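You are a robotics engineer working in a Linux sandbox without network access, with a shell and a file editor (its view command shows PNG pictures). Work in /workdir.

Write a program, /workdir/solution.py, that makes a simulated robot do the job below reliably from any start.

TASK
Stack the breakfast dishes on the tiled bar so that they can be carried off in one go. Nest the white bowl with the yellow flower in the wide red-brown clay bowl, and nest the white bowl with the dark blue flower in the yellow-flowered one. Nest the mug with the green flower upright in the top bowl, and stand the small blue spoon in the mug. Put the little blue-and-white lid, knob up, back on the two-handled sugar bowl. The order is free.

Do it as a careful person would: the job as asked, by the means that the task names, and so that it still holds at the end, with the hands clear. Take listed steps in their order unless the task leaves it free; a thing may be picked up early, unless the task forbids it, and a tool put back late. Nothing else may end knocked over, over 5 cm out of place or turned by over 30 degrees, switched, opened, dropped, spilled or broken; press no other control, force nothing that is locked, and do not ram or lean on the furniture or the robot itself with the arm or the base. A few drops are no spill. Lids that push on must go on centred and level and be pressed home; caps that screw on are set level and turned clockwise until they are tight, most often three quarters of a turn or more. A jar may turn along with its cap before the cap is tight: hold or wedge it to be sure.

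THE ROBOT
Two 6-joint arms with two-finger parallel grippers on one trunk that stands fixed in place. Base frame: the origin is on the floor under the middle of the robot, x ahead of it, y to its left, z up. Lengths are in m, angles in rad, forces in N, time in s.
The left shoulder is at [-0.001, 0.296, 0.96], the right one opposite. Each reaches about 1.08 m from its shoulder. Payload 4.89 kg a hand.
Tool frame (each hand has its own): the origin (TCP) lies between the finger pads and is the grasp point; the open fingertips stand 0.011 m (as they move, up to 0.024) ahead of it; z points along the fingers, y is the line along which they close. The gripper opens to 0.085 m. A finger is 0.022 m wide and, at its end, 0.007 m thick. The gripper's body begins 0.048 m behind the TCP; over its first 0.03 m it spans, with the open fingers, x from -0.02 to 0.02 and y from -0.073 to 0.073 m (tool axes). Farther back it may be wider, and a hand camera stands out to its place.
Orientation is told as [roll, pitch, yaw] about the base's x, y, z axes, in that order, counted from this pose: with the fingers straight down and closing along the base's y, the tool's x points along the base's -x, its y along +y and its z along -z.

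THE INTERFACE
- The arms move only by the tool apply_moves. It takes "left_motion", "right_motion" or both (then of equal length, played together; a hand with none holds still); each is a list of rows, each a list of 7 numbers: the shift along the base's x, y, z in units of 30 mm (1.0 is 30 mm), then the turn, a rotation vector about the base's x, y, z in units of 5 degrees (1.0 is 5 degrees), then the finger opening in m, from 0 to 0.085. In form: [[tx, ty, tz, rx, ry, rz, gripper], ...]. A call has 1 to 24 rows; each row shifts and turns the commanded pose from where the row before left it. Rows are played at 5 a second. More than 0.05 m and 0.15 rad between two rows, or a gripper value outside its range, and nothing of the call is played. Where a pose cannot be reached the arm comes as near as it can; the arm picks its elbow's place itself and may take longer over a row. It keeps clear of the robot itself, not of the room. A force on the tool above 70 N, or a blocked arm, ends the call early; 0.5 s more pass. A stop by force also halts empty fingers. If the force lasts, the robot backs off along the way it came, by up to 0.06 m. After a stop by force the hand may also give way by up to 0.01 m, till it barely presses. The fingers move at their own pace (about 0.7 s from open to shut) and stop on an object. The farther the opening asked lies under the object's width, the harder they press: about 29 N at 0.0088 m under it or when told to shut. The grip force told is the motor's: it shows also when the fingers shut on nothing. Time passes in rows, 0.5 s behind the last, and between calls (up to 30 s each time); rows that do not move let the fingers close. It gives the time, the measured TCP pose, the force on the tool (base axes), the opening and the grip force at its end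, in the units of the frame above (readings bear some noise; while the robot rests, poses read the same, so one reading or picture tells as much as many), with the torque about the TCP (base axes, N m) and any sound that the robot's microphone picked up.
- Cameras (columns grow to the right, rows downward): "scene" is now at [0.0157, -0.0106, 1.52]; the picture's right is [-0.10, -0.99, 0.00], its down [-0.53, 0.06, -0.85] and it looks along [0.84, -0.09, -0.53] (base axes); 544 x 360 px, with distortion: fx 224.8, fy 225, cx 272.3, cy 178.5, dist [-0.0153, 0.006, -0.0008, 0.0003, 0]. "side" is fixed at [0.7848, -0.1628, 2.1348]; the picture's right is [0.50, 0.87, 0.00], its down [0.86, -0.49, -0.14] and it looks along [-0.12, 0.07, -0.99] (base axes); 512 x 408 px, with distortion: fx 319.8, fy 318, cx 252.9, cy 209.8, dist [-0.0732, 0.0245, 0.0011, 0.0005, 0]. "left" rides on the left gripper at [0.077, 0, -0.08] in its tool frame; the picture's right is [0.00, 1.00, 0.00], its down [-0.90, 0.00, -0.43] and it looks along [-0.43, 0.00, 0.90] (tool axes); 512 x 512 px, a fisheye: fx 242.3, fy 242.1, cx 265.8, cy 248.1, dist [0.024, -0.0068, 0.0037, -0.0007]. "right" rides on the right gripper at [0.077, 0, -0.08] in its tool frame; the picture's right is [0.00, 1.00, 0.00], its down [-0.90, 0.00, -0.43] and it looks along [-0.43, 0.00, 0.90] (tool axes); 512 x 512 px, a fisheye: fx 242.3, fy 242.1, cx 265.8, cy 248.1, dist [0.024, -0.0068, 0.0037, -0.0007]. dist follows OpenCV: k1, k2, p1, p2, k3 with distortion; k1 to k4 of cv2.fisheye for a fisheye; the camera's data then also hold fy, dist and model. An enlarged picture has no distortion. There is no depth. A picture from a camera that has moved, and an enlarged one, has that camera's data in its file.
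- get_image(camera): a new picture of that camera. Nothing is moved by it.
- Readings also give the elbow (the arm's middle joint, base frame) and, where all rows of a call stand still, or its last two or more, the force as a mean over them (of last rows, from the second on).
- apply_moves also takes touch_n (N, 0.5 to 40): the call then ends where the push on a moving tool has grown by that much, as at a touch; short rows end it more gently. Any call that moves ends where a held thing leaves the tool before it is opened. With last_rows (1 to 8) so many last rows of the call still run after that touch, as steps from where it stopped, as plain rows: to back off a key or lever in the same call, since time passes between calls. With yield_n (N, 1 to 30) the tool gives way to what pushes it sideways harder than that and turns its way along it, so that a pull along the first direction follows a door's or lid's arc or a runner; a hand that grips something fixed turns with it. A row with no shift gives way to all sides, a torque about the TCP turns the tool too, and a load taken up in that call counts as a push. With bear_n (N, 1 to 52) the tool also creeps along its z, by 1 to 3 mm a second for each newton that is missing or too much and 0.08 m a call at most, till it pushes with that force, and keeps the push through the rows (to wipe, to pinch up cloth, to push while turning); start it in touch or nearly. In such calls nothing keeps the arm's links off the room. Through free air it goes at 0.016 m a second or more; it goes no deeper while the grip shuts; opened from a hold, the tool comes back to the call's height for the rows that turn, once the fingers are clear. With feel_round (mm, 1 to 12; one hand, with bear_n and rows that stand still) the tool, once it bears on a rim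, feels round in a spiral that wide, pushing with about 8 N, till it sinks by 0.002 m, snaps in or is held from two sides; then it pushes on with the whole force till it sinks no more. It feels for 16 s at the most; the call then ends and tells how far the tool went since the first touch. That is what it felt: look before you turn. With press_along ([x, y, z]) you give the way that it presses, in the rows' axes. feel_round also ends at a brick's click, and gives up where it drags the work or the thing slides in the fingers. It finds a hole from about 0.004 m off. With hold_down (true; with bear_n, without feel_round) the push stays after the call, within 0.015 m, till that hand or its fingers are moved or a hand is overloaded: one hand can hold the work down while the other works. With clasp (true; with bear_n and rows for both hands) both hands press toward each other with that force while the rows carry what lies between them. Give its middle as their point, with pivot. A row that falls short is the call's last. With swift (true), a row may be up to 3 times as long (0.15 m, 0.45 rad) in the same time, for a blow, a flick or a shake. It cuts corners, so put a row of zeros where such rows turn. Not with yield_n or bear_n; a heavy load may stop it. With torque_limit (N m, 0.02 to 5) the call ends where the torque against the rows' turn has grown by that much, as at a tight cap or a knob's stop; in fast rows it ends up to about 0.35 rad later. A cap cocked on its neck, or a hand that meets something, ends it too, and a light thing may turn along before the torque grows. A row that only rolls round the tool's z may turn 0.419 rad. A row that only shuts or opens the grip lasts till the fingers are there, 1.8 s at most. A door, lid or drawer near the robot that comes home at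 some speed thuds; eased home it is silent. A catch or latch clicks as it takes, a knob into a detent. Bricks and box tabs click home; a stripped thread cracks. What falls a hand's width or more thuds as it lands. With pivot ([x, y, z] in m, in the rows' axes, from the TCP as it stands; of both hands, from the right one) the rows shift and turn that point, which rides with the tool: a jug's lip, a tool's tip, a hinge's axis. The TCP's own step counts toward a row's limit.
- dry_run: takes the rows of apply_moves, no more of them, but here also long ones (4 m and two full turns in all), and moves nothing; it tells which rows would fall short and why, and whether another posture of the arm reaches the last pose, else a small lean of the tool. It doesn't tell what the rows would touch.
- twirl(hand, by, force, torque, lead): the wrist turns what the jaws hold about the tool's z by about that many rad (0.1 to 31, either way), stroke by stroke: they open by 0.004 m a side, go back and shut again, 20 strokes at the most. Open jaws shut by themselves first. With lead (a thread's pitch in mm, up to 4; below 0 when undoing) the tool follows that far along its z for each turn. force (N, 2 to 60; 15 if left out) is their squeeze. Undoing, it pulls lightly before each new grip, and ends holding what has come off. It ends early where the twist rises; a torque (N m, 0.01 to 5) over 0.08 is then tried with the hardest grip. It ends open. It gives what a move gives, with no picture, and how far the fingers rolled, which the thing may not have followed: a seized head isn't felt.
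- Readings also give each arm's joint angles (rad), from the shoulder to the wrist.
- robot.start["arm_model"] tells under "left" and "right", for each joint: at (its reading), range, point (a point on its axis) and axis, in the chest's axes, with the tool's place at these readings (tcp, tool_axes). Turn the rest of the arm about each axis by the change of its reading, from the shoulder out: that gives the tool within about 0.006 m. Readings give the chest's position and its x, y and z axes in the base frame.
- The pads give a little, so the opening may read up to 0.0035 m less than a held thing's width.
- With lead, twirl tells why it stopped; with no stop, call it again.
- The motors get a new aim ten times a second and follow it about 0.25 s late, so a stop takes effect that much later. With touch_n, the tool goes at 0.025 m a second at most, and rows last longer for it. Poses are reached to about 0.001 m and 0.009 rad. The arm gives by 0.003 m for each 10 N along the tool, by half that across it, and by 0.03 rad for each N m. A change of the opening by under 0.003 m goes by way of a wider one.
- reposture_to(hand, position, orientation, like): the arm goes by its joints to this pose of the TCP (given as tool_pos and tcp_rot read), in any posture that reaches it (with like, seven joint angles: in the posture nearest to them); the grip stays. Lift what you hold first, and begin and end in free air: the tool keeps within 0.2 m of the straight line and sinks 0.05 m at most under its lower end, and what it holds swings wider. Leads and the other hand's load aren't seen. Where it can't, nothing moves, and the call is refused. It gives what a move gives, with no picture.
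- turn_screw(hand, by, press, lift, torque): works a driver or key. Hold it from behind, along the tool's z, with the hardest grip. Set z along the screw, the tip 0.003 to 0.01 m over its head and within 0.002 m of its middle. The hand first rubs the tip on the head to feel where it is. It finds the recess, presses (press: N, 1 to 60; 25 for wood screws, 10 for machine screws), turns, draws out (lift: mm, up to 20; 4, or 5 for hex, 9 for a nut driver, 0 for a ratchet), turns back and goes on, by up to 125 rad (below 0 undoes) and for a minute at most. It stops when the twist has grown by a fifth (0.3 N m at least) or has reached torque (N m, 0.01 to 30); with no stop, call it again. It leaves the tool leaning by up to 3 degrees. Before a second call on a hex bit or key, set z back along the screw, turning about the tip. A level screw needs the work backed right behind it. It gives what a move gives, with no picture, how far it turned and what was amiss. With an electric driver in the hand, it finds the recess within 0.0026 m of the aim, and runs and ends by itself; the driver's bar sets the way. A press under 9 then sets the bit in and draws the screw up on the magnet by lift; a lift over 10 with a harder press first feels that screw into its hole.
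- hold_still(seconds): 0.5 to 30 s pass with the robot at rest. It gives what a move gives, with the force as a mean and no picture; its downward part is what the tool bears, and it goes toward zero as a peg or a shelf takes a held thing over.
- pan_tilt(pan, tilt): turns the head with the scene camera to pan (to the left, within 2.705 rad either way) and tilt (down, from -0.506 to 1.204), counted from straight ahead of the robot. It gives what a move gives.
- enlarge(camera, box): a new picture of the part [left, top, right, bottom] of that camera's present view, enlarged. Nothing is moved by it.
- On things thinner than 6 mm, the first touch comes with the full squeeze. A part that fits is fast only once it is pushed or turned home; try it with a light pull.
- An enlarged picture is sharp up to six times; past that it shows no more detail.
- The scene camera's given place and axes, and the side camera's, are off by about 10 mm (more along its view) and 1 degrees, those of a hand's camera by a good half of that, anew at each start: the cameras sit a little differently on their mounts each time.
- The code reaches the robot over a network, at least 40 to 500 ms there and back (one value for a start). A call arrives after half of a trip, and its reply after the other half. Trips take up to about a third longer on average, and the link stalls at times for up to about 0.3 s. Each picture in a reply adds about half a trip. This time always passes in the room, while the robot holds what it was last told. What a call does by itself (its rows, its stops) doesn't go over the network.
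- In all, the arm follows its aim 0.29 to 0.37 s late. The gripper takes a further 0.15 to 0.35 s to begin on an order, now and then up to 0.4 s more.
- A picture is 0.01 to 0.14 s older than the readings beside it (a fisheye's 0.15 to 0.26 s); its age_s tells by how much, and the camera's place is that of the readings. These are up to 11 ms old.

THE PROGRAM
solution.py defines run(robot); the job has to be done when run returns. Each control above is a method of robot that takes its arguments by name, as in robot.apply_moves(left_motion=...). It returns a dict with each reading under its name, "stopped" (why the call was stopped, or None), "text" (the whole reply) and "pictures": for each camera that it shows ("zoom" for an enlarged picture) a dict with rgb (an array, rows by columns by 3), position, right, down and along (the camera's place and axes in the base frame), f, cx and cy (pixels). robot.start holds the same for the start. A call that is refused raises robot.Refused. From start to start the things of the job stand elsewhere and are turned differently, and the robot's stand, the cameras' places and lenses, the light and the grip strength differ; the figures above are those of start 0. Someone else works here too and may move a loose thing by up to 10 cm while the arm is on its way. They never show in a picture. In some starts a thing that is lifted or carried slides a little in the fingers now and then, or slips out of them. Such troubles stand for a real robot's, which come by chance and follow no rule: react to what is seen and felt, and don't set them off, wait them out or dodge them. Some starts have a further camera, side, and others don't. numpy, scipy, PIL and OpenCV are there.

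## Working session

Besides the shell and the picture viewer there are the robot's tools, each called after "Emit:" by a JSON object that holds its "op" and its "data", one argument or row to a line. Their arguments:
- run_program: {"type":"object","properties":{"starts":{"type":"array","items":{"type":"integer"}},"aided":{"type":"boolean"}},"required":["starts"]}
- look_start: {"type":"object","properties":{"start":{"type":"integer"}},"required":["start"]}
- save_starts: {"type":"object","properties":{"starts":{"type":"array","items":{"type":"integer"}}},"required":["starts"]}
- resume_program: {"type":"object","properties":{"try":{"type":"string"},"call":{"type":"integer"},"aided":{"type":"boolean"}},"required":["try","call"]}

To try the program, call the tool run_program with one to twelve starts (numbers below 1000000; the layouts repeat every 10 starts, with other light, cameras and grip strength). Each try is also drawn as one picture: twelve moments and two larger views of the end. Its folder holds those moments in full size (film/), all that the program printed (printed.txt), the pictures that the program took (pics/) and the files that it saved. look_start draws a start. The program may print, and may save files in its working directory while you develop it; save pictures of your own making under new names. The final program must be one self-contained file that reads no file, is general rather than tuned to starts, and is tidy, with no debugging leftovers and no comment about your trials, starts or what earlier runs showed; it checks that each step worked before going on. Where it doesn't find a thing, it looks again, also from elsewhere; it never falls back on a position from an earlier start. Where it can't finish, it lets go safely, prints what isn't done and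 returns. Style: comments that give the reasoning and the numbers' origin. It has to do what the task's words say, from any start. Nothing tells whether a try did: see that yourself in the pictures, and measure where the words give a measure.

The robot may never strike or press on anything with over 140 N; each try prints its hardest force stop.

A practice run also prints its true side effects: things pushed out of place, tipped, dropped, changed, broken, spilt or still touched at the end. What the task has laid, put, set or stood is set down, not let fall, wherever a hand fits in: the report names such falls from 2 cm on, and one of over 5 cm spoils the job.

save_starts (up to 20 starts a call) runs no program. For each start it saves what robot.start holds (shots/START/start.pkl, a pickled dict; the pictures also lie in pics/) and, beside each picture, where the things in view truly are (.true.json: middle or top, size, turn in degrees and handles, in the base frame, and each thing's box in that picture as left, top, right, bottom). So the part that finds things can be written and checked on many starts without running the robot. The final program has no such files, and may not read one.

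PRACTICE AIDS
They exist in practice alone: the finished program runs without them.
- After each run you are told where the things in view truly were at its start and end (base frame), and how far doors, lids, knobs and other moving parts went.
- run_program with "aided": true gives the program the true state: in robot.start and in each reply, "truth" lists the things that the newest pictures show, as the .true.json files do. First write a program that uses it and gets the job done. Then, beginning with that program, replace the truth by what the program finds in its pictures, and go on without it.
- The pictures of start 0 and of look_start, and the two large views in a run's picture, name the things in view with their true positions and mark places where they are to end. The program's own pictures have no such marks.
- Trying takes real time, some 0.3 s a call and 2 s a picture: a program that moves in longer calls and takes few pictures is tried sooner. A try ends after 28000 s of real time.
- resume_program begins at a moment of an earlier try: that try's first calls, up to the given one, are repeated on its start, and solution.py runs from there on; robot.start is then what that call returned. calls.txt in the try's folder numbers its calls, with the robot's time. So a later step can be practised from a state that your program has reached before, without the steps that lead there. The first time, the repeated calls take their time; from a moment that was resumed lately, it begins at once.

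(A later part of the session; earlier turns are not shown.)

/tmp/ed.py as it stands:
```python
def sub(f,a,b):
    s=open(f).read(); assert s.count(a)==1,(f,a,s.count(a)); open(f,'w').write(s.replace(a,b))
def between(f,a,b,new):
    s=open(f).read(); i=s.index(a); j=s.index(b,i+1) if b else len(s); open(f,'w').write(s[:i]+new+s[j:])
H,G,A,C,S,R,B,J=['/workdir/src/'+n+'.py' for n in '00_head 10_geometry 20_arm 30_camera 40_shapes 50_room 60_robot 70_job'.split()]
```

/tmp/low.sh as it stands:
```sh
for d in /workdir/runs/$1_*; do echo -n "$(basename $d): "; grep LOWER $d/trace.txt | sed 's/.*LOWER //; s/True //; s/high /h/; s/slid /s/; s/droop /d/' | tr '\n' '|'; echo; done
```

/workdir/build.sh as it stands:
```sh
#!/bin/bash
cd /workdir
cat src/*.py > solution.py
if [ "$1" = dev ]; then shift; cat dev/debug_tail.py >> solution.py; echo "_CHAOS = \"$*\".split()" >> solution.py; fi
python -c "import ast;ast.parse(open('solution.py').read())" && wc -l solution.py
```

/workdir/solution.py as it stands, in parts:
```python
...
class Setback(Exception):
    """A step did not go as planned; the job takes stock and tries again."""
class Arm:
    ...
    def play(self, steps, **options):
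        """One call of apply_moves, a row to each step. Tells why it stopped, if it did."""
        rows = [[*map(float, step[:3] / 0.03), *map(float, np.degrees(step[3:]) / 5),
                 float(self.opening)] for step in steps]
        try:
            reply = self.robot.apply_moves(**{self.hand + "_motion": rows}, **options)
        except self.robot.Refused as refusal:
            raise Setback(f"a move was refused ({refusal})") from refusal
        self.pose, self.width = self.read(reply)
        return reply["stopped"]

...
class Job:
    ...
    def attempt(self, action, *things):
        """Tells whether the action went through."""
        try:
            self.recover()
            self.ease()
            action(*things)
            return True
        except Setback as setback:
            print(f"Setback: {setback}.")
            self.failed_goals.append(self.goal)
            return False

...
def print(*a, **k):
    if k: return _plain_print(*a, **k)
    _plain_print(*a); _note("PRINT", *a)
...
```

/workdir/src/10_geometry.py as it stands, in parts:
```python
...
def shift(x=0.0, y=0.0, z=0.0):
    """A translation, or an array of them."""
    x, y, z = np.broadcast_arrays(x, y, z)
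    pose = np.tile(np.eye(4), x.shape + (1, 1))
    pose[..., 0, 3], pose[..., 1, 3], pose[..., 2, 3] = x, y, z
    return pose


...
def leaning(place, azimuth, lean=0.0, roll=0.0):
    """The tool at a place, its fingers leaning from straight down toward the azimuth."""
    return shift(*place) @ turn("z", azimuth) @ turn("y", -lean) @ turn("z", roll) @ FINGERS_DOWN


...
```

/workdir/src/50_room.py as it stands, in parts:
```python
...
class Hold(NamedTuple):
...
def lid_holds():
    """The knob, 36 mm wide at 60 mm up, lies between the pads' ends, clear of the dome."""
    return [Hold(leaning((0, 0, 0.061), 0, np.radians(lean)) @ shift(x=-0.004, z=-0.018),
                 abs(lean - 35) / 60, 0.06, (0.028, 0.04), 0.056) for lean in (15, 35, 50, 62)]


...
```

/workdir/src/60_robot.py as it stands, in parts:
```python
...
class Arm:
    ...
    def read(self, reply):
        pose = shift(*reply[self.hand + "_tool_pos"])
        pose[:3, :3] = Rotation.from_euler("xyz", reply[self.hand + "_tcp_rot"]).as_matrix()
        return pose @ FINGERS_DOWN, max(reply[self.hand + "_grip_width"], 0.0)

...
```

Emit:
{"op": "run_program", "data": {
  "starts": [139,140,141,142,143,144]
}}

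```text
start 139: the program ran to its end; ended at 309 s after 139 calls; force stops 0; side effects: none; picture: runs/025_start139/film.png
truly, at the start (base frame, m): talavera bowl middle [0.5, -0.34, 0.969], turned 75.0 degrees; talavera bowl middle [0.965, -0.309, 0.969], turned -40.0 degrees; talavera mug middle [0.541, 0.131, 0.986], turned -94.0 degrees; enamel spoon middle [0.415, 0.508, 0.942], turned -55.0 degrees; talavera mug top [0.542, 0.148, 0.944], turned -94.0 degrees; sugar bowl lid middle [0.833, -0.103, 0.974], turned 106.0 degrees; sugar bowl middle [0.816, 0.162, 0.985], turned 40.0 degrees; clay bowl middle [0.464, -0.113, 0.965], turned -88.0 degrees
truly, at the end (base frame, m): talavera bowl middle [0.463, -0.115, 0.983], turned 105.0 degrees; talavera bowl middle [0.464, -0.114, 0.998], turned -20.0 degrees; talavera mug middle [0.455, -0.128, 1.032], turned -124.0 degrees; enamel spoon middle [0.471, -0.121, 1.046], turned 138.0 degrees; talavera mug top [0.465, -0.114, 0.99], turned -124.0 degrees; sugar bowl lid middle [0.815, 0.164, 1.058], turned 126.0 degrees; sugar bowl middle [0.816, 0.162, 0.985], turned 40.0 degrees
Looking round for the blue-flowered bowl.
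Done: yellow-flowered bowl to clay bowl.
Done: blue-flowered bowl to yellow-flowered bowl.
Done: lid to sugar bowl.
Done: mug to blue-flowered bowl.
Done: spoon to mug.

start 140: the program ran to its end; ended at 288 s after 129 calls; force stops 0; side effects: none; picture: runs/025_start140/film.png
truly, at the start (base frame, m): talavera bowl middle [0.583, -0.306, 0.969], turned 35.0 degrees; talavera bowl middle [0.972, -0.276, 0.969], turned -37.0 degrees; talavera mug middle [0.47, 0.207, 0.986], turned -172.0 degrees; enamel spoon middle [0.664, 0.338, 0.942], turned -129.0 degrees; talavera mug top [0.487, 0.209, 0.944], turned -172.0 degrees; sugar bowl lid middle [0.94, -0.026, 0.974], turned -15.0 degrees; sugar bowl middle [0.922, 0.153, 0.985], turned -34.0 degrees; clay bowl middle [0.598, -0.053, 0.965], turned 18.0 degrees
truly, at the end (base frame, m): talavera bowl middle [0.599, -0.054, 0.983], turned 55.0 degrees; talavera bowl middle [0.598, -0.056, 0.998], turned -17.0 degrees; talavera mug middle [0.581, -0.053, 1.031], turned 168.0 degrees; enamel spoon middle [0.607, -0.061, 1.046], turned 150.0 degrees; talavera mug top [0.598, -0.056, 0.989], turned 168.0 degrees; sugar bowl lid middle [0.922, 0.154, 1.058], turned -5.0 degrees; sugar bowl middle [0.922, 0.153, 0.985], turned -34.0 degrees
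Done: yellow-flowered bowl to clay bowl.
Done: blue-flowered bowl to yellow-flowered bowl.
Done: lid to sugar bowl.
Done: mug to blue-flowered bowl.
Done: spoon to mug.

start 141: the program ran to its end; ended at 308 s after 143 calls; force stops 0; side effects: none; picture: runs/025_start141/film.png
truly, at the start (base frame, m): talavera bowl middle [0.514, -0.31, 0.969], turned 178.0 degrees; talavera bowl middle [0.923, -0.308, 0.969], turned -117.0 degrees; talavera mug middle [0.659, 0.197, 0.986], turned 26.0 degrees; enamel spoon middle [0.552, 0.242, 0.942], turned 83.0 degrees; talavera mug top [0.643, 0.19, 0.944], turned 26.0 degrees; sugar bowl lid middle [0.905, -0.069, 0.974], turned -66.0 degrees; sugar bowl middle [0.994, 0.22, 0.985], turned 90.0 degrees; clay bowl middle [0.543, -0.029, 0.965], turned 17.0 degrees
truly, at the end (base frame, m): talavera bowl middle [0.54, -0.031, 0.983], turned 149.0 degrees; talavera bowl middle [0.541, -0.03, 0.998], turned -88.0 degrees; talavera mug middle [0.558, -0.028, 1.031], turned 6.0 degrees; enamel spoon middle [0.548, -0.038, 1.045], turned 129.0 degrees; talavera mug top [0.541, -0.03, 0.989], turned 6.0 degrees; sugar bowl lid middle [0.993, 0.22, 1.058], turned -46.0 degrees; sugar bowl middle [0.994, 0.22, 0.985], turned 90.0 degrees
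Setback: the yellow-flowered bowl has slid 5 mm out of the fingers.
Done: yellow-flowered bowl to clay bowl.
Done: blue-flowered bowl to yellow-flowered bowl.
Done: lid to sugar bowl.
Done: mug to blue-flowered bowl.
Done: spoon to mug.

start 142: the program ran to its end; ended at 382 s after 151 calls; force stops 0; side effects: none; picture: runs/025_start142/film.png
truly, at the start (base frame, m): talavera bowl middle [0.507, -0.23, 0.969], turned -59.0 degrees; talavera bowl middle [0.962, -0.083, 0.969], turned -95.0 degrees; talavera mug middle [0.464, 0.529, 0.986], turned 123.0 degrees; enamel spoon middle [0.507, 0.696, 0.942], turned 114.0 degrees; talavera mug top [0.473, 0.514, 0.944], turned 123.0 degrees; sugar bowl lid middle [0.733, 0.017, 0.974], turned 123.0 degrees; sugar bowl middle [0.973, 0.247, 0.985], turned 85.0 degrees; clay bowl middle [0.464, 0.099, 0.965], turned 0.0 degrees
truly, at the end (base frame, m): talavera bowl middle [0.462, 0.101, 0.983], turned -58.0 degrees; talavera bowl middle [0.463, 0.102, 0.998], turned -67.0 degrees; talavera mug middle [0.468, 0.118, 1.031], turned 73.0 degrees; enamel spoon middle [0.462, 0.092, 1.045], turned 81.0 degrees; talavera mug top [0.462, 0.102, 0.989], turned 73.0 degrees; sugar bowl lid middle [0.973, 0.247, 1.058], turned 144.0 degrees; sugar bowl middle [0.973, 0.247, 0.985], turned 85.0 degrees
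Looking round for the blue-flowered bowl.
Done: yellow-flowered bowl to clay bowl.
Done: blue-flowered bowl to yellow-flowered bowl.
Done: lid to sugar bowl.
Done: mug to blue-flowered bowl.
Done: spoon to mug.

start 143: the program ran to its end; ended at 289 s after 133 calls; force stops 0; side effects: none; picture: runs/025_start143/film.png
truly, at the start (base frame, m): talavera bowl middle [0.625, -0.32, 0.969], turned -5.0 degrees; talavera bowl middle [1.04, -0.299, 0.969], turned 51.0 degrees; talavera mug middle [0.688, 0.18, 0.986], turned -45.0 degrees; enamel spoon middle [0.588, 0.431, 0.942], turned 176.0 degrees; talavera mug top [0.676, 0.192, 0.944], turned -45.0 degrees; sugar bowl lid middle [0.931, -0.096, 0.974], turned -102.0 degrees; sugar bowl middle [0.973, 0.194, 0.985], turned 167.0 degrees; clay bowl middle [0.664, -0.113, 0.965], turned -83.0 degrees
truly, at the end (base frame, m): talavera bowl middle [0.664, -0.112, 0.983], turned 5.0 degrees; talavera bowl middle [0.663, -0.114, 0.998], turned 73.0 degrees; talavera mug middle [0.668, -0.129, 1.031], turned -73.0 degrees; enamel spoon middle [0.671, -0.117, 1.045], turned 150.0 degrees; talavera mug top [0.663, -0.114, 0.989], turned -73.0 degrees; sugar bowl lid middle [0.973, 0.193, 1.058], turned -42.0 degrees; sugar bowl middle [0.973, 0.194, 0.985], turned 167.0 degrees
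Done: yellow-flowered bowl to clay bowl.
Done: blue-flowered bowl to yellow-flowered bowl.
Done: lid to sugar bowl.
Done: mug to blue-flowered bowl.
Done: spoon to mug.

start 144: the program ran to its end; ended at 448 s after 193 calls; force stops 0; side effects: none; picture: runs/025_start144/film.png
truly, at the start (base frame, m): talavera bowl middle [0.533, -0.268, 0.969], turned -125.0 degrees; talavera bowl middle [0.839, -0.201, 0.969], turned 94.0 degrees; talavera mug middle [0.563, 0.283, 0.986], turned 35.0 degrees; enamel spoon middle [0.523, 0.51, 0.942], turned -76.0 degrees; talavera mug top [0.549, 0.273, 0.944], turned 35.0 degrees; sugar bowl lid middle [0.804, -0.005, 0.974], turned -98.0 degrees; sugar bowl middle [0.897, 0.159, 0.985], turned -142.0 degrees; clay bowl middle [0.506, -0.02, 0.965], turned -90.0 degrees
truly, at the end (base frame, m): talavera bowl middle [0.506, -0.018, 0.983], turned -103.0 degrees; talavera bowl middle [0.506, -0.018, 0.998], turned 105.0 degrees; talavera mug middle [0.523, -0.017, 1.031], turned 5.0 degrees; enamel spoon middle [0.513, -0.013, 1.046], turned -140.0 degrees; talavera mug top [0.505, -0.018, 0.989], turned 5.0 degrees; sugar bowl lid middle [0.896, 0.16, 1.058], turned -88.0 degrees; sugar bowl middle [0.897, 0.159, 0.985], turned -142.0 degrees
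Setback: the blue-flowered bowl has slid 5 mm out of the fingers.
Looking round for the blue-flowered bowl.
Setback: stopped in row 7 (left hand): the held thing left the tool; the commanded pose is now the measured one.
Looking round for the spoon.
Setback: stopped in row 10 (left hand): the held thing left the tool; the commanded pose is now the measured one.
Looking round for the spoon.
Done: yellow-flowered bowl to clay bowl.
Done: blue-flowered bowl to yellow-flowered bowl.
Done: lid to sugar bowl.
Done: mug to blue-flowered bowl.
Done: spoon to mug.
```

```bash
bash /tmp/low.sh 024; bash /tmp/low.sh 025
```

```text
024_start133: yellow h0.1 s-1 d2.3|blue h8.0 s0 d8.6|lid h0.1 s0 d0.9|mug h4.8 s-3 d2.5|spoon h-7.2 s0 d1.1|
024_start134: yellow h0.7 s-1 d5.0|blue h7.3 s0 d8.5|lid h0.1 s0 d0.3|mug h1.5 s-1 d2.7|spoon h-3.9 s1 d1.6|
024_start135: yellow h0.0 s0 d7.0|blue h8.3 s-1 d5.7|lid h0.9 s0 d1.3|mug h3.7 s-2 d1.7|spoon h-3.4 s0 d11.5|
024_start136: yellow h0.3 s0 d4.1|blue h9.6 s0 d2.7|lid h0.5 s0 d0.7|mug h-2.5 s2 d2.1|spoon h-3.3 s0 d0.3|
024_start137: yellow h0.9 s-1 d1.0|blue h8.9 s0 d0.7|lid h0.1 s1 d0.2|mug h1.4 s-2 d2.1|spoon h-3.0 s0 d0.4|
024_start138: yellow h-0.6 s4 d8.4|blue h4.5 s4 d2.5|lid h-0.0 s0 d0.6|mug h-1.1 s5 d2.6|spoon h-5.8 s-2 d1.3|
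025_start139: yellow h0.2 s-2 d2.3|blue h6.1 s0 d5.7|lid h0.9 s0 d0.5|mug h-3.1 s2 d3.4|spoon h-1.5 s0 d0.9|
025_start140: yellow h0.4 s-1 d2.2|blue h6.9 s1 d8.9|lid h0.4 s1 d0.4|mug h0.8 s-1 d1.7|spoon h-4.9 s1 d1.7|
025_start141: yellow h0.2 s0 d1.0|blue h6.7 s-1 d4.0|lid h0.5 s-1 d0.3|mug h1.6 s-1 d2.4|spoon h-3.6 s0 d0.4|
025_start142: yellow h0.7 s-2 d2.7|blue h7.0 s-1 d4.2|lid h0.0 s1 d0.4|mug h3.8 s-3 d2.3|spoon h-5.6 s0 d1.1|
025_start143: yellow h1.4 s-1 d2.2|blue h8.9 s-1 d4.6|lid h-0.0 s0 d1.7|mug h4.1 s-3 d2.3|spoon h-6.0 s-1 d7.7|
025_start144: yellow h1.0 s0 d5.0|blue h4.0 s4 d5.5|lid h-0.1 s1 d0.3|mug h2.4 s-3 d2.1|spoon h-5.2 s1 d0.4|
```

```bash
cd /workdir && for r in 024_start138 025_start144 024_start133; do echo == $r; grep -A200 -m1 "HOLD spoon" runs/$r/trace.txt | grep -B4 -A12 "left the tool;\|SETDOWN" | grep -v "get_image\|PRINT" | sed 's/ F \[.*\] w/ w/' | cut -c1-130 | head -44; done; grep -l "left hand): the held thing left\|spoon has left" runs/01[0-5]*/printed.txt
```

```text
== 024_start138
[132 294.9] left 13 rows 2 [0.5772, 0.1962, 0.9658] w 0.0258 0.6 stopped in row 8 (left hand): the force on the tool changed by as
[133 296.7] left 3 rows  [0.5772, 0.1962, 0.9663] w 0.0098 19.9  
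[134 298.9] left 7 rows  [0.5769, 0.196, 1.001] w 0.0098 19.6  
[135 298.9]   fit look spoon 0.94 at [0.5515 0.1555 0.9755] tilt 0.1
[136 302.4] left 14 rows  [0.4652, 0.1191, 1.032] w 0.0002 16.1 stopped in row 12 (left hand): the held thing left the tool; the c
[137 304.2] left 3 rows  [0.4644, 0.1193, 1.0328] w 0.0258 0.1  
[138 306.6] left 8 rows  [0.4587, 0.1233, 1.0566] w 0.0258 0.1  
[139 308.6] left 6 rows  [0.4493, 0.1285, 1.0999] w 0.0258 0.1  
[140 311.9] left 12 rows  [0.4747, 0.0678, 1.1609] w 0.0258 0.0  
[142 314.0] left 5 rows  [0.473, 0.1584, 1.1612] w 0.0258 0.0  
[143 314.0]   fit best_fits spoon 0.95 at [0.4874 0.1306 0.94  ] tilt 0.0
[143 314.0]   fit best_fits spoon 0.95 at [0.4873 0.1305 0.94  ] tilt 0.0
[143 314.0]   fit best_fits spoon 0.95 at [0.4873 0.1306 0.94  ] tilt 0.0
[143 314.0]   standing 0.00 at [ 0.426  -0.0905  1.0499] tilt 58.9
[143 314.0] HOLD spoon left lean 28 rel 28 az 180 handle 100 joints [0.1 0.3 1.7 1.6 1.2 0.7]
[144 319.2] left 15 rows  [0.5571, 0.1845, 1.0259] w 0.0258 0.0  
== 025_start144
[141 331.3]   fit sight spoon 0.95 at [0.5225 0.5088 0.94  ] tilt 0.0
[142 333.3] left 3 rows  [0.5093, 0.5612, 0.9701] w 0.0259 0.0  
[143 335.3] left 13 rows 2 [0.5102, 0.5613, 0.9663] w 0.0259 0.0 stopped in row 6 (left hand): the force on the tool changed by as
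[144 337.5] left 3 rows  [0.5101, 0.5614, 0.9667] w 0.0099 23.9  
[145 339.9] left 7 rows  [0.5102, 0.5613, 1.0009] w 0.0002 19.3 stopped in row 7 (left hand): the held thing left the tool; the co
[146 341.9] left 3 rows  [0.5102, 0.5613, 1.0009] w 0.0261 0.2  
[147 344.4] left 8 rows  [0.5091, 0.5717, 1.0231] w 0.0261 0.1  
[148 346.6] left 6 rows  [0.5009, 0.5946, 1.0634] w 0.0261 0.1  
[149 351.1] left 17 rows  [0.5703, 0.5166, 1.161] w 0.0261 0.1  
[151 353.5] left 5 rows  [0.483, 0.5194, 1.1575] w 0.0261 0.0  
[152 353.5]   fit best_fits spoon 0.95 at [0.5216 0.5096 0.94  ] tilt 0.0
[152 353.5]   fit best_fits spoon 0.95 at [0.5216 0.5096 0.94  ] tilt 0.0
[152 353.5]   standing 0.00 at [ 0.4833 -0.0115  1.0548] tilt 63.8
[152 353.5] HOLD spoon left lean 28 rel 28 az 180 handle 30 joints [-0.8  0.1  2.   1.8  1.2  1. ]
[153 359.3] left 17 rows  [0.5007, 0.5929, 1.0293] w 0.0261 0.0  
[154 359.3]   fit sight spoon 0.95 at [0.5217 0.509  0.94  ] tilt 0.0
--
[160 370.8] left 12 rows 2 [0.5089, 0.5608, 0.9662] w 0.0261 0.0 stopped in row 6 (left hand): the force on the tool changed by as
[161 372.7] left 3 rows  [0.5092, 0.5601, 0.9666] w 0.01 23.8  
[162 375.1] left 7 rows  [0.5089, 0.5608, 1.0015] w 0.01 23.8  
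[163 375.1]   fit look spoon 0.93 at [0.5214 0.5102 0.9752] tilt 0.2
[164 378.4] left 19 rows  [0.5007, 0.4216, 1.0109] w 0.0 19.4 stopped in row 10 (left hand): the held thing left the tool; the com
[165 380.4] left 3 rows  [0.5, 0.4214, 1.0124] w 0.026 0.1  
[166 382.9] left 8 rows  [0.4986, 0.4288, 1.037] w 0.026 0.1  
[167 385.0] left 6 rows  [0.4936, 0.4375, 1.0794] w 0.026 0.1  
[168 388.8] left 14 rows  [0.5433, 0.374, 1.1601] w 0.026 0.0  
[170 391.2] left 5 rows  [0.5404, 0.464, 1.1607] w 0.026 0.1  
[171 391.2]   fit best_fits spoon 0.96 at [0.5077 0.4544 0.94  ] tilt 0.0
[171 391.2]   fit best_fits spoon 0.96 at [0.5077 0.4544 0.94  ] tilt 0.0
[171 391.2]   fit best_fits spoon 0.96 at [0.5077 0.4544 0.94  ] tilt 0.0
[171 391.2]   standing 0.00 at [ 0.4833 -0.0115  1.0548] tilt 63.8
[171 391.2] HOLD spoon left lean 28 rel 28 az 180 handle 30 joints [-0.7  0.1  2.   1.7  1.2  0.8]
[172 397.1] left 18 rows  [0.5083, 0.5412, 1.026] w 0.026 0.1  
== 024_start133
[138 287.6] left 12 rows 2 [0.6358, 0.3827, 0.9661] w 0.026 0.1 stopped in row 6 (left hand): the force on the tool changed by as 
[139 289.4] left 3 rows  [0.6357, 0.3825, 0.9664] w 0.0066 22.8  
[140 291.6] left 7 rows  [0.6353, 0.3824, 1.001] w 0.0066 23.4  
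[141 291.6]   fit look spoon 0.87 at [0.6498 0.3812 0.9748] tilt 1.2
[141 291.6] SETDOWN spoon
[142 295.4] left 14 rows  [0.6366, 0.3251, 1.2387] w 0.0066 23.5  
[143 298.7] left 13 rows  [0.6319, 0.2331, 0.9942] w 0.0066 23.1  
[144 302.3] left 22 rows 2 [0.6353, 0.2348, 0.9664] w 0.0066 22.7 stopped in row 15 (left hand): the force on the tool changed by 
[145 304.5] left 5 rows  [0.6354, 0.2349, 0.9664] w 0.0301 0.2  
[146 306.9] left 8 rows  [0.6224, 0.2361, 0.9874] w 0.0301 0.0  
[147 308.8] left 6 rows  [0.6019, 0.2431, 1.0262] w 0.0301 0.2  
[147 308.8]   set at [0.65  0.231 0.94 ]
[147 308.8] HOLD spoon left lean 15 rel 15 az -180 handle 320 joints [ 0.1  0.6  1.2  1.5  1.6 -0.1]
[148 312.4] left 12 rows  [0.7127, 0.2215, 1.0326] w 0.0258 0.0  
[149 312.4]   fit sight spoon 0.95 at [0.649  0.2323 0.94  ] tilt 0.0
[150 314.7] left 7 rows  [0.7062, 0.2192, 1.0046] w 0.0258 0.1  
runs/010_start43/printed.txt
runs/010_start45/printed.txt
runs/010_start47/printed.txt
runs/011_start43/printed.txt
runs/011_start51/printed.txt
runs/012_start57/printed.txt
runs/015_start70/printed.txt
```

```bash
cd /workdir && python - <<'E'
exec(open('/tmp/ed.py').read())
sub(R,'''    """The knob, 36 mm wide at 60 mm up, lies between the pads' ends, clear of the dome."""
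    return [Hold(leaning((0, 0, 0.061), 0, np.radians(lean)) @ shift(x=-0.004, z=-0.018),''',
'''    """The knob is 36 mm wide at 60 mm up. The pads reach past it to 2 mm over the dome."""
    return [Hold(leaning((0, 0, 0.061), 0, np.radians(lean)) @ shift(x=-0.004, z=-0.014),''')
E
./build.sh dev; grep -A12 -m1 "HOLD lid" runs/024_start138/trace.txt | cut -c1-170
```

```text
1808 solution.py
[ 68 170.5] HOLD lid left lean 35 rel 35 az 130 handle 100 joints [ 0.5  0.5  1.5  2.6  1.3 -0.3]
[ 69 174.6] right 14 rows  [0.2991, -0.4189, 1.2991] F [-0.92, -0.35, 0.53] T [-0.02, 0.0, -0.01] w 0.0107 0.1  
[ 70 179.4] left 20 rows  [0.6488, -0.0697, 1.0766] F [0.27, -0.27, 0.22] T [-0.03, 0.0, 0.01] w 0.0604 0.0  
[ 71 179.4]   fit sight lid 0.66 at [ 0.6786 -0.1066  0.94  ] tilt 0.0
[ 72 182.2] left 8 rows  [0.6583, -0.0836, 1.0508] F [0.02, -0.07, 0.0] T [0.01, -0.02, 0.02] w 0.0604 0.0  
[ 73 185.2] left 11 rows 2.5 [0.6749, -0.102, 1.0168] F [0.44, -0.16, -0.13] T [-0.01, -0.03, -0.01] w 0.0604 0.1  
[ 74 185.2]   fit sight lid 0.67 at [ 0.6794 -0.1067  0.94  ] tilt 0.0
[ 75 187.0] left 3 rows  [0.6749, -0.1017, 1.0178] F [-0.07, 0.01, 0.09] T [0.0, -0.02, 0.01] w 0.0604 0.0  
[ 76 189.0] left 3 rows  [0.6749, -0.1018, 1.0178] F [-0.06, -0.05, 0.31] T [-0.01, -0.02, -0.02] w 0.036 20.2  
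[ 77 191.4] left 7 rows  [0.6747, -0.1012, 1.0536] F [-0.48, 0.03, 0.47] T [0.0, 0.03, 0.0] w 0.0 15.6 stopped in row 7 (left hand): the held thing left the tool; the com
[ 77 191.4] PRINT Setback: stopped in row 7 (left hand): the held thing left the tool; the commanded pose is now the measured one.
[ 78 193.6] left 3 rows  [0.6747, -0.1012, 1.0536] F [0.2, 0.01, 0.05] T [-0.06, 0.01, 0.01] w 0.0605 0.1  
[ 79 196.0] left 8 rows  [0.666, -0.0904, 1.075] F [0.08, 0.33, 0.06] T [0.01, 0.03, 0.01] w 0.0605 0.0  
```

Emit:
{"op": "run_program", "data": {
  "starts": [145,146,147,148,149,150]
}}

```text
start 145: the program ran to its end; ended at 451 s after 206 calls; force stops 0; side effects: none; picture: runs/026_start145/film.png
truly, at the start (base frame, m): talavera bowl middle [0.638, -0.335, 0.969], turned 97.0 degrees; talavera bowl middle [0.958, -0.366, 0.969], turned -159.0 degrees; talavera mug middle [0.447, 0.32, 0.986], turned -169.0 degrees; enamel spoon middle [0.632, 0.292, 0.942], turned -135.0 degrees; talavera mug top [0.464, 0.323, 0.944], turned -169.0 degrees; sugar bowl lid middle [0.851, -0.161, 0.974], turned 122.0 degrees; sugar bowl middle [0.936, 0.116, 0.985], turned -51.0 degrees; clay bowl middle [0.588, -0.115, 0.965], turned -105.0 degrees
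truly, at the end (base frame, m): talavera bowl middle [0.586, -0.114, 0.983], turned 118.0 degrees; talavera bowl middle [0.586, -0.116, 0.998], turned -139.0 degrees; talavera mug middle [0.572, -0.107, 1.032], turned 149.0 degrees; enamel spoon middle [0.589, -0.125, 1.046], turned 110.0 degrees; talavera mug top [0.585, -0.117, 0.989], turned 149.0 degrees; sugar bowl lid middle [0.935, 0.116, 1.058], turned -160.0 degrees; sugar bowl middle [0.936, 0.116, 0.985], turned -51.0 degrees
Setback: stopped in row 9 (left hand): the held thing left the tool; the commanded pose is now the measured one.
Looking round for the lid.
Looking round for the spoon.
Setback: stopped in row 10 (left hand): the held thing left the tool; the commanded pose is now the measured one.
Looking round for the spoon.
Setback: stopped in row 10 (left hand): the held thing left the tool; the commanded pose is now the measured one.
Looking round for the spoon.
Done: yellow-flowered bowl to clay bowl.
Done: blue-flowered bowl to yellow-flowered bowl.
Done: lid to sugar bowl.
Done: mug to blue-flowered bowl.
Done: spoon to mug.

start 146: the program ran to its end; ended at 317 s after 132 calls; force stops 0; side effects: none; picture: runs/026_start146/film.png
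truly, at the start (base frame, m): talavera bowl middle [0.614, -0.274, 0.969], turned -98.0 degrees; talavera bowl middle [0.819, -0.217, 0.969], turned 13.0 degrees; talavera mug middle [0.473, 0.281, 0.986], turned 152.0 degrees; enamel spoon middle [0.63, 0.297, 0.942], turned -88.0 degrees; talavera mug top [0.488, 0.273, 0.944], turned 152.0 degrees; sugar bowl lid middle [0.827, -0.002, 0.974], turned 171.0 degrees; sugar bowl middle [0.97, 0.138, 0.985], turned 97.0 degrees; clay bowl middle [0.563, -0.023, 0.965], turned -4.0 degrees
truly, at the end (base frame, m): talavera bowl middle [0.564, -0.024, 0.983], turned -78.0 degrees; talavera bowl middle [0.565, -0.025, 0.998], turned 33.0 degrees; talavera mug middle [0.556, -0.011, 1.031], turned 123.0 degrees; enamel spoon middle [0.575, -0.029, 1.046], turned 169.0 degrees; talavera mug top [0.566, -0.025, 0.989], turned 123.0 degrees; sugar bowl lid middle [0.97, 0.138, 1.058], turned -169.0 degrees; sugar bowl middle [0.97, 0.138, 0.985], turned 97.0 degrees
Done: yellow-flowered bowl to clay bowl.
Done: blue-flowered bowl to yellow-flowered bowl.
Done: lid to sugar bowl.
Done: mug to blue-flowered bowl.
Done: spoon to mug.

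start 147: the program ran to its end; ended at 335 s after 130 calls; force stops 0; side effects: none; picture: runs/026_start147/film.png
truly, at the start (base frame, m): talavera bowl middle [0.614, -0.355, 0.969], turned -128.0 degrees; talavera bowl middle [0.907, -0.256, 0.969], turned -47.0 degrees; talavera mug middle [0.465, 0.274, 0.986], turned 98.0 degrees; enamel spoon middle [0.47, 0.499, 0.942], turned 42.0 degrees; talavera mug top [0.467, 0.257, 0.944], turned 98.0 degrees; sugar bowl lid middle [0.894, -0.052, 0.974], turned 11.0 degrees; sugar bowl middle [0.949, 0.131, 0.985], turned 173.0 degrees; clay bowl middle [0.514, -0.092, 0.965], turned 80.0 degrees
truly, at the end (base frame, m): talavera bowl middle [0.514, -0.092, 0.983], turned -97.0 degrees; talavera bowl middle [0.51, -0.095, 0.998], turned -28.0 degrees; talavera mug middle [0.517, -0.079, 1.031], turned 66.0 degrees; enamel spoon middle [0.504, -0.102, 1.046], turned 50.0 degrees; talavera mug top [0.51, -0.095, 0.989], turned 66.0 degrees; sugar bowl lid middle [0.948, 0.13, 1.058], turned 21.0 degrees; sugar bowl middle [0.949, 0.131, 0.985], turned 173.0 degrees
Done: yellow-flowered bowl to clay bowl.
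Done: blue-flowered bowl to yellow-flowered bowl.
Done: lid to sugar bowl.
Done: mug to blue-flowered bowl.
Done: spoon to mug.

start 148: the program ran to its end; ended at 325 s after 140 calls; force stops 0; side effects: none; picture: runs/026_start148/film.png
truly, at the start (base frame, m): talavera bowl middle [0.539, -0.295, 0.969], turned -12.0 degrees; talavera bowl middle [0.792, -0.294, 0.969], turned -16.0 degrees; talavera mug middle [0.426, 0.112, 0.986], turned 96.0 degrees; enamel spoon middle [0.553, 0.155, 0.942], turned -121.0 degrees; talavera mug top [0.428, 0.095, 0.944], turned 96.0 degrees; sugar bowl lid middle [0.679, -0.108, 0.974], turned 133.0 degrees; sugar bowl middle [0.962, 0.261, 0.985], turned 179.0 degrees; clay bowl middle [0.445, -0.089, 0.965], turned 91.0 degrees
truly, at the end (base frame, m): talavera bowl middle [0.443, -0.091, 0.983], turned -2.0 degrees; talavera bowl middle [0.445, -0.091, 0.998], turned 24.0 degrees; talavera mug middle [0.448, -0.075, 1.031], turned 78.0 degrees; enamel spoon middle [0.452, -0.098, 1.045], turned 141.0 degrees; talavera mug top [0.445, -0.091, 0.989], turned 78.0 degrees; sugar bowl lid middle [0.962, 0.261, 1.058], turned -176.0 degrees; sugar bowl middle [0.962, 0.261, 0.985], turned 179.0 degrees
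Looking round for the lid.
Done: yellow-flowered bowl to clay bowl.
Done: blue-flowered bowl to yellow-flowered bowl.
Done: lid to sugar bowl.
Done: mug to blue-flowered bowl.
Done: spoon to mug.

start 149: the program ran to its end; ended at 345 s after 136 calls; force stops 0; side effects: none; picture: runs/026_start149/film.png
truly, at the start (base frame, m): talavera bowl middle [0.5, -0.34, 0.969], turned 75.0 degrees; talavera bowl middle [0.965, -0.309, 0.969], turned -40.0 degrees; talavera mug middle [0.541, 0.131, 0.986], turned -94.0 degrees; enamel spoon middle [0.415, 0.508, 0.942], turned -55.0 degrees; talavera mug top [0.542, 0.148, 0.944], turned -94.0 degrees; sugar bowl lid middle [0.833, -0.103, 0.974], turned 106.0 degrees; sugar bowl middle [0.816, 0.162, 0.985], turned 40.0 degrees; clay bowl middle [0.464, -0.113, 0.965], turned -88.0 degrees
truly, at the end (base frame, m): talavera bowl middle [0.464, -0.113, 0.983], turned 106.0 degrees; talavera bowl middle [0.462, -0.115, 0.998], turned -20.0 degrees; talavera mug middle [0.453, -0.129, 1.031], turned -124.0 degrees; enamel spoon middle [0.47, -0.121, 1.045], turned 138.0 degrees; talavera mug top [0.462, -0.115, 0.989], turned -124.0 degrees; sugar bowl lid middle [0.816, 0.163, 1.058], turned 126.0 degrees; sugar bowl middle [0.816, 0.162, 0.985], turned 40.0 degrees
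Done: yellow-flowered bowl to clay bowl.
Done: blue-flowered bowl to yellow-flowered bowl.
Done: lid to sugar bowl.
Done: mug to blue-flowered bowl.
Done: spoon to mug.

start 150: the program ran to its end; ended at 293 s after 131 calls; force stops 0; side effects: none; picture: runs/026_start150/film.png
truly, at the start (base frame, m): talavera bowl middle [0.583, -0.306, 0.969], turned 35.0 degrees; talavera bowl middle [0.972, -0.276, 0.969], turned -37.0 degrees; talavera mug middle [0.47, 0.207, 0.986], turned -172.0 degrees; enamel spoon middle [0.664, 0.338, 0.942], turned -129.0 degrees; talavera mug top [0.487, 0.209, 0.944], turned -172.0 degrees; sugar bowl lid middle [0.94, -0.026, 0.974], turned -15.0 degrees; sugar bowl middle [0.922, 0.153, 0.985], turned -34.0 degrees; clay bowl middle [0.598, -0.053, 0.965], turned 18.0 degrees
truly, at the end (base frame, m): talavera bowl middle [0.598, -0.053, 0.983], turned 55.0 degrees; talavera bowl middle [0.597, -0.054, 0.998], turned -16.0 degrees; talavera mug middle [0.58, -0.051, 1.031], turned 168.0 degrees; enamel spoon middle [0.61, -0.06, 1.048], turned 150.0 degrees; talavera mug top [0.597, -0.054, 0.989], turned 168.0 degrees; sugar bowl lid middle [0.921, 0.154, 1.058], turned -4.0 degrees; sugar bowl middle [0.922, 0.153, 0.985], turned -34.0 degrees
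Done: yellow-flowered bowl to clay bowl.
Done: blue-flowered bowl to yellow-flowered bowl.
Done: lid to sugar bowl.
Done: mug to blue-flowered bowl.
Done: spoon to mug.
```

```bash
cd /workdir; bash /tmp/low.sh 026; for d in runs/026*; do grep -A14 -m1 "HOLD lid" $d/trace.txt | grep -m2 "HOLD\|w 0.03[0-9]* [1-4][0-9]" | cut -c1-150; done
```

```text
026_start145: yellow h0.7 s0 d6.9|blue h7.6 s-1 d5.5|lid h-0.9 s1 d0.4|mug h0.9 s2 d2.5|spoon h-5.5 s0 d1.6|
026_start146: yellow h-0.0 s0 d5.9|blue h8.5 s0 d3.7|lid h0.0 s0 d0.6|mug h-0.6 s0 d1.6|spoon h-1.8 s0 d1.4|
026_start147: yellow h1.1 s-1 d1.3|blue h8.6 s0 d2.0|lid h0.7 s0 d0.4|mug h-0.5 s0 d2.2|spoon h-5.5 s0 d1.7|
026_start148: yellow h0.1 s-1 d7.6|blue h8.9 s-2 d2.8|lid h0.7 s-1 d1.5|mug h-1.8 s2 d2.1|spoon h-8.0 s1 d8.2|
026_start149: yellow h1.2 s-1 d2.2|blue h6.4 s0 d5.5|lid h0.7 s0 d0.8|mug h0.8 s0 d3.5|spoon h-3.1 s0 d1.3|
026_start150: yellow h0.2 s-1 d6.6|blue h7.2 s0 d7.8|lid h0.1 s0 d0.5|mug h0.6 s1 d2.4|spoon h-4.3 s0 d1.4|
[ 71 178.8] HOLD lid left lean 35 rel 35 az 140 handle 190 joints [ 0.5  1.   0.7  2.3  1.4 -0.2]
[ 80 201.2] left 3 rows  [0.8477, -0.1568, 1.0146] F [0.2, 0.17, 0.45] T [-0.03, 0.03, 0.0] w 0.0355 35.6  
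[ 68 175.7] HOLD lid left lean 35 rel 35 az 150 handle 150 joints [ 0.3  0.7  1.2  2.5  1.5 -0.2]
[ 76 195.9] left 3 rows  [0.8233, 0.0002, 1.0147] F [0.02, 0.2, -0.13] T [0.0, -0.04, 0.04] w 0.0349 35.2  
[ 67 184.2] HOLD lid left lean 35 rel 35 az 160 handle 100 joints [0.4 0.9 0.8 2.3 1.6 0. ]
[ 76 208.3] left 3 rows  [0.89, -0.05, 1.0142] F [-0.08, -0.33, 0.3] T [-0.05, 0.0, 0.01] w 0.0356 41.8  
[ 70 176.1] HOLD lid left lean 35 rel 35 az 130 handle 100 joints [ 0.5  0.5  1.5  2.6  1.3 -0.3]
[ 77 190.1] HOLD lid left lean 35 rel 35 az 160 handle 100 joints [0.5 0.6 1.5 2.6 1.6 0.1]
[ 71 191.5] HOLD lid right lean 35 rel 35 az -160 handle 260 joints [ 0.2  0.6  1.4  2.6  1.5 -0.1]
[ 80 210.6] right 3 rows  [0.8301, -0.1055, 1.0147] F [-0.12, -0.55, 0.34] T [0.01, 0.0, 0.0] w 0.0354 36.7  
[ 68 164.5] HOLD lid left lean 35 rel 35 az 160 handle 190 joints [ 0.3  1.   0.6  2.3  1.6 -0. ]
[ 76 184.0] left 3 rows  [0.9373, -0.0248, 1.0146] F [-0.17, -0.26, 0.12] T [-0.02, 0.01, -0.04] w 0.0355 34.7  
```

```bash
cd /workdir && python - <<'E'
exec(open('/tmp/ed.py').read())
sub(B,'''        try:
            reply = self.robot.apply_moves(**{self.hand + "_motion": rows}, **options)
        except self.robot.Refused as refusal:
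            raise Setback(f"a move was refused ({refusal})") from refusal
''','''        reply = self.robot.apply_moves(**{self.hand + "_motion": rows}, **options)
''')
sub(J,"        except Setback as setback:","        except (Setback, self.robot.Refused) as setback:")
E
./build.sh; awk 'length>100' solution.py; python - <<'E'
import ast,re,collections
src=open('/workdir/solution.py').read(); t=ast.parse(src)
names=[n.name for n in ast.walk(t) if isinstance(n,(ast.FunctionDef,ast.ClassDef))]+[x.id for n in t.body if isinstance(n,ast.Assign) for x in ast.walk(n.targets[0]) if isinstance(x,ast.Name)]
print('unused:',[n for n in set(names) if len(re.findall(r'\b'+n+r'\b',src))<2])
E
grep -n -i "truth\|open(\|pickle\|trial\|debug\|start [0-9]" solution.py; cp solution.py keep/solution_clean2.py; md5sum solution.py; rm -f runs/02[2-6]*/record.pkl
```

```text
1663 solution.py
unused: ['run']
566:        # Gauss-Newton; a trial turn moves paint 50 mm off the pivot by half a step.
576:            trial = misfits(error + np.vstack([0 * axes[:1], axes * delta[:, None],
578:            slope = (trial[1:1 + len(axes)] - trial[1 + len(axes):]) / (2 * delta[:, None])
579:            move = np.linalg.lstsq(slope.T, -trial[0], rcond=None)[0] @ axes
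1128b22ffe306f35ce1cc6ba19ec5a5f  solution.py
```

Emit:
{"op": "run_program", "data": {
  "starts": [151,152,153,154,155,156]
}}

```text
start 151: the program ran to its end; ended at 303 s after 144 calls; force stops 0; side effects: none; picture: runs/027_start151/film.png
truly, at the start (base frame, m): talavera bowl middle [0.514, -0.31, 0.969], turned 178.0 degrees; talavera bowl middle [0.923, -0.308, 0.969], turned -117.0 degrees; talavera mug middle [0.659, 0.198, 0.986], turned 26.0 degrees; enamel spoon middle [0.552, 0.242, 0.942], turned 83.0 degrees; talavera mug top [0.643, 0.19, 0.944], turned 26.0 degrees; sugar bowl lid middle [0.905, -0.069, 0.974], turned -66.0 degrees; sugar bowl middle [0.994, 0.22, 0.985], turned 90.0 degrees; clay bowl middle [0.543, -0.029, 0.965], turned 17.0 degrees
truly, at the end (base frame, m): talavera bowl middle [0.543, -0.03, 0.983], turned -165.0 degrees; talavera bowl middle [0.542, -0.03, 0.998], turned -87.0 degrees; talavera mug middle [0.559, -0.031, 1.031], turned -5.0 degrees; enamel spoon middle [0.549, -0.037, 1.046], turned 134.0 degrees; talavera mug top [0.542, -0.031, 0.989], turned -5.0 degrees; sugar bowl lid middle [0.991, 0.22, 1.058], turned -46.0 degrees; sugar bowl middle [0.994, 0.22, 0.985], turned 90.0 degrees
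Looking round for the yellow-flowered bowl.
Done: yellow-flowered bowl to clay bowl.
Done: blue-flowered bowl to yellow-flowered bowl.
Done: lid to sugar bowl.
Done: mug to blue-flowered bowl.
Done: spoon to mug.

start 152: the program ran to its end; ended at 327 s after 151 calls; force stops 0; side effects: none; picture: runs/027_start152/film.png
truly, at the start (base frame, m): talavera bowl middle [0.507, -0.23, 0.969], turned -59.0 degrees; talavera bowl middle [0.962, -0.083, 0.969], turned -95.0 degrees; talavera mug middle [0.464, 0.529, 0.986], turned 123.0 degrees; enamel spoon middle [0.507, 0.696, 0.942], turned 114.0 degrees; talavera mug top [0.473, 0.514, 0.944], turned 123.0 degrees; sugar bowl lid middle [0.733, 0.017, 0.974], turned 123.0 degrees; sugar bowl middle [0.973, 0.247, 0.985], turned 85.0 degrees; clay bowl middle [0.464, 0.099, 0.965], turned 0.0 degrees
truly, at the end (base frame, m): talavera bowl middle [0.463, 0.098, 0.983], turned -59.0 degrees; talavera bowl middle [0.465, 0.099, 0.998], turned -65.0 degrees; talavera mug middle [0.471, 0.115, 1.031], turned 71.0 degrees; enamel spoon middle [0.474, 0.094, 1.046], turned 152.0 degrees; talavera mug top [0.464, 0.099, 0.989], turned 71.0 degrees; sugar bowl lid middle [0.974, 0.247, 1.058], turned 143.0 degrees; sugar bowl middle [0.973, 0.247, 0.985], turned 85.0 degrees
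Setback: stopped in row 10 (left hand): the held thing left the tool; the commanded pose is now the measured one.
Looking round for the spoon.
Done: yellow-flowered bowl to clay bowl.
Done: blue-flowered bowl to yellow-flowered bowl.
Done: lid to sugar bowl.
Done: mug to blue-flowered bowl.
Done: spoon to mug.

start 153: the program ran to its end; ended at 363 s after 152 calls; force stops 0; side effects: none; picture: runs/027_start153/film.png
truly, at the start (base frame, m): talavera bowl middle [0.625, -0.32, 0.969], turned -5.0 degrees; talavera bowl middle [1.04, -0.299, 0.969], turned 51.0 degrees; talavera mug middle [0.688, 0.18, 0.986], turned -45.0 degrees; enamel spoon middle [0.588, 0.431, 0.942], turned 176.0 degrees; talavera mug top [0.676, 0.192, 0.944], turned -45.0 degrees; sugar bowl lid middle [0.931, -0.096, 0.974], turned -102.0 degrees; sugar bowl middle [0.973, 0.194, 0.985], turned 167.0 degrees; clay bowl middle [0.664, -0.113, 0.965], turned -83.0 degrees
truly, at the end (base frame, m): talavera bowl middle [0.664, -0.114, 0.983], turned 5.0 degrees; talavera bowl middle [0.661, -0.117, 0.998], turned 72.0 degrees; talavera mug middle [0.669, -0.133, 1.031], turned -65.0 degrees; enamel spoon middle [0.671, -0.123, 1.047], turned 153.0 degrees; talavera mug top [0.661, -0.117, 0.989], turned -65.0 degrees; sugar bowl lid middle [0.971, 0.194, 1.058], turned -43.0 degrees; sugar bowl middle [0.973, 0.194, 0.985], turned 167.0 degrees
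The lid did not touch down in its seat.
Looking round for the mug.
Looking round for the spoon.
Done: yellow-flowered bowl to clay bowl.
Done: blue-flowered bowl to yellow-flowered bowl.
Done: lid to sugar bowl.
Done: mug to blue-flowered bowl.
Done: spoon to mug.

start 154: the program ran to its end; ended at 322 s after 135 calls; force stops 0; side effects: none; picture: runs/027_start154/film.png
truly, at the start (base frame, m): talavera bowl middle [0.533, -0.268, 0.969], turned -125.0 degrees; talavera bowl middle [0.839, -0.201, 0.969], turned 94.0 degrees; talavera mug middle [0.563, 0.283, 0.986], turned 35.0 degrees; enamel spoon middle [0.523, 0.51, 0.942], turned -76.0 degrees; talavera mug top [0.549, 0.273, 0.944], turned 35.0 degrees; sugar bowl lid middle [0.804, -0.005, 0.974], turned -98.0 degrees; sugar bowl middle [0.897, 0.159, 0.985], turned -142.0 degrees; clay bowl middle [0.506, -0.02, 0.965], turned -90.0 degrees
truly, at the end (base frame, m): talavera bowl middle [0.506, -0.021, 0.983], turned -105.0 degrees; talavera bowl middle [0.503, -0.021, 0.998], turned 113.0 degrees; talavera mug middle [0.519, -0.019, 1.032], turned 5.0 degrees; enamel spoon middle [0.511, -0.024, 1.047], turned 159.0 degrees; talavera mug top [0.503, -0.022, 0.99], turned 5.0 degrees; sugar bowl lid middle [0.897, 0.159, 1.058], turned -87.0 degrees; sugar bowl middle [0.897, 0.159, 0.985], turned -142.0 degrees
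Done: yellow-flowered bowl to clay bowl.
Done: blue-flowered bowl to yellow-flowered bowl.
Done: lid to sugar bowl.
Done: mug to blue-flowered bowl.
Done: spoon to mug.

start 155: the program ran to its end; ended at 337 s after 139 calls; force stops 0; side effects: none; picture: runs/027_start155/film.png
truly, at the start (base frame, m): talavera bowl middle [0.638, -0.335, 0.969], turned 97.0 degrees; talavera bowl middle [0.958, -0.366, 0.969], turned -159.0 degrees; talavera mug middle [0.447, 0.32, 0.986], turned -169.0 degrees; enamel spoon middle [0.632, 0.292, 0.942], turned -135.0 degrees; talavera mug top [0.464, 0.323, 0.944], turned -169.0 degrees; sugar bowl lid middle [0.851, -0.161, 0.974], turned 122.0 degrees; sugar bowl middle [0.936, 0.116, 0.985], turned -51.0 degrees; clay bowl middle [0.588, -0.115, 0.965], turned -105.0 degrees
truly, at the end (base frame, m): talavera bowl middle [0.586, -0.117, 0.983], turned 107.0 degrees; talavera bowl middle [0.587, -0.115, 0.998], turned -139.0 degrees; talavera mug middle [0.572, -0.108, 1.032], turned 151.0 degrees; enamel spoon middle [0.595, -0.122, 1.046], turned 149.0 degrees; talavera mug top [0.588, -0.115, 0.99], turned 151.0 degrees; sugar bowl lid middle [0.936, 0.117, 1.058], turned 142.0 degrees; sugar bowl middle [0.936, 0.116, 0.985], turned -51.0 degrees
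Looking round for the yellow-flowered bowl.
Looking round for the spoon.
Done: yellow-flowered bowl to clay bowl.
Done: blue-flowered bowl to yellow-flowered bowl.
Done: lid to sugar bowl.
Done: mug to blue-flowered bowl.
Done: spoon to mug.

start 156: the program ran to its end; ended at 281 s after 125 calls; force stops 0; side effects: none; picture: runs/027_start156/film.png
truly, at the start (base frame, m): talavera bowl middle [0.614, -0.274, 0.969], turned -98.0 degrees; talavera bowl middle [0.819, -0.217, 0.969], turned 13.0 degrees; talavera mug middle [0.473, 0.281, 0.986], turned 152.0 degrees; enamel spoon middle [0.63, 0.297, 0.942], turned -88.0 degrees; talavera mug top [0.488, 0.273, 0.944], turned 152.0 degrees; sugar bowl lid middle [0.827, -0.002, 0.974], turned 171.0 degrees; sugar bowl middle [0.97, 0.138, 0.985], turned 97.0 degrees; clay bowl middle [0.563, -0.023, 0.965], turned -4.0 degrees
truly, at the end (base frame, m): talavera bowl middle [0.563, -0.024, 0.983], turned -78.0 degrees; talavera bowl middle [0.565, -0.026, 0.998], turned 34.0 degrees; talavera mug middle [0.555, -0.012, 1.031], turned 123.0 degrees; enamel spoon middle [0.574, -0.03, 1.046], turned 167.0 degrees; talavera mug top [0.565, -0.026, 0.989], turned 123.0 degrees; sugar bowl lid middle [0.969, 0.138, 1.058], turned -169.0 degrees; sugar bowl middle [0.97, 0.138, 0.985], turned 97.0 degrees
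Done: yellow-flowered bowl to clay bowl.
Done: blue-flowered bowl to yellow-flowered bowl.
Done: lid to sugar bowl.
Done: mug to blue-flowered bowl.
Done: spoon to mug.
```

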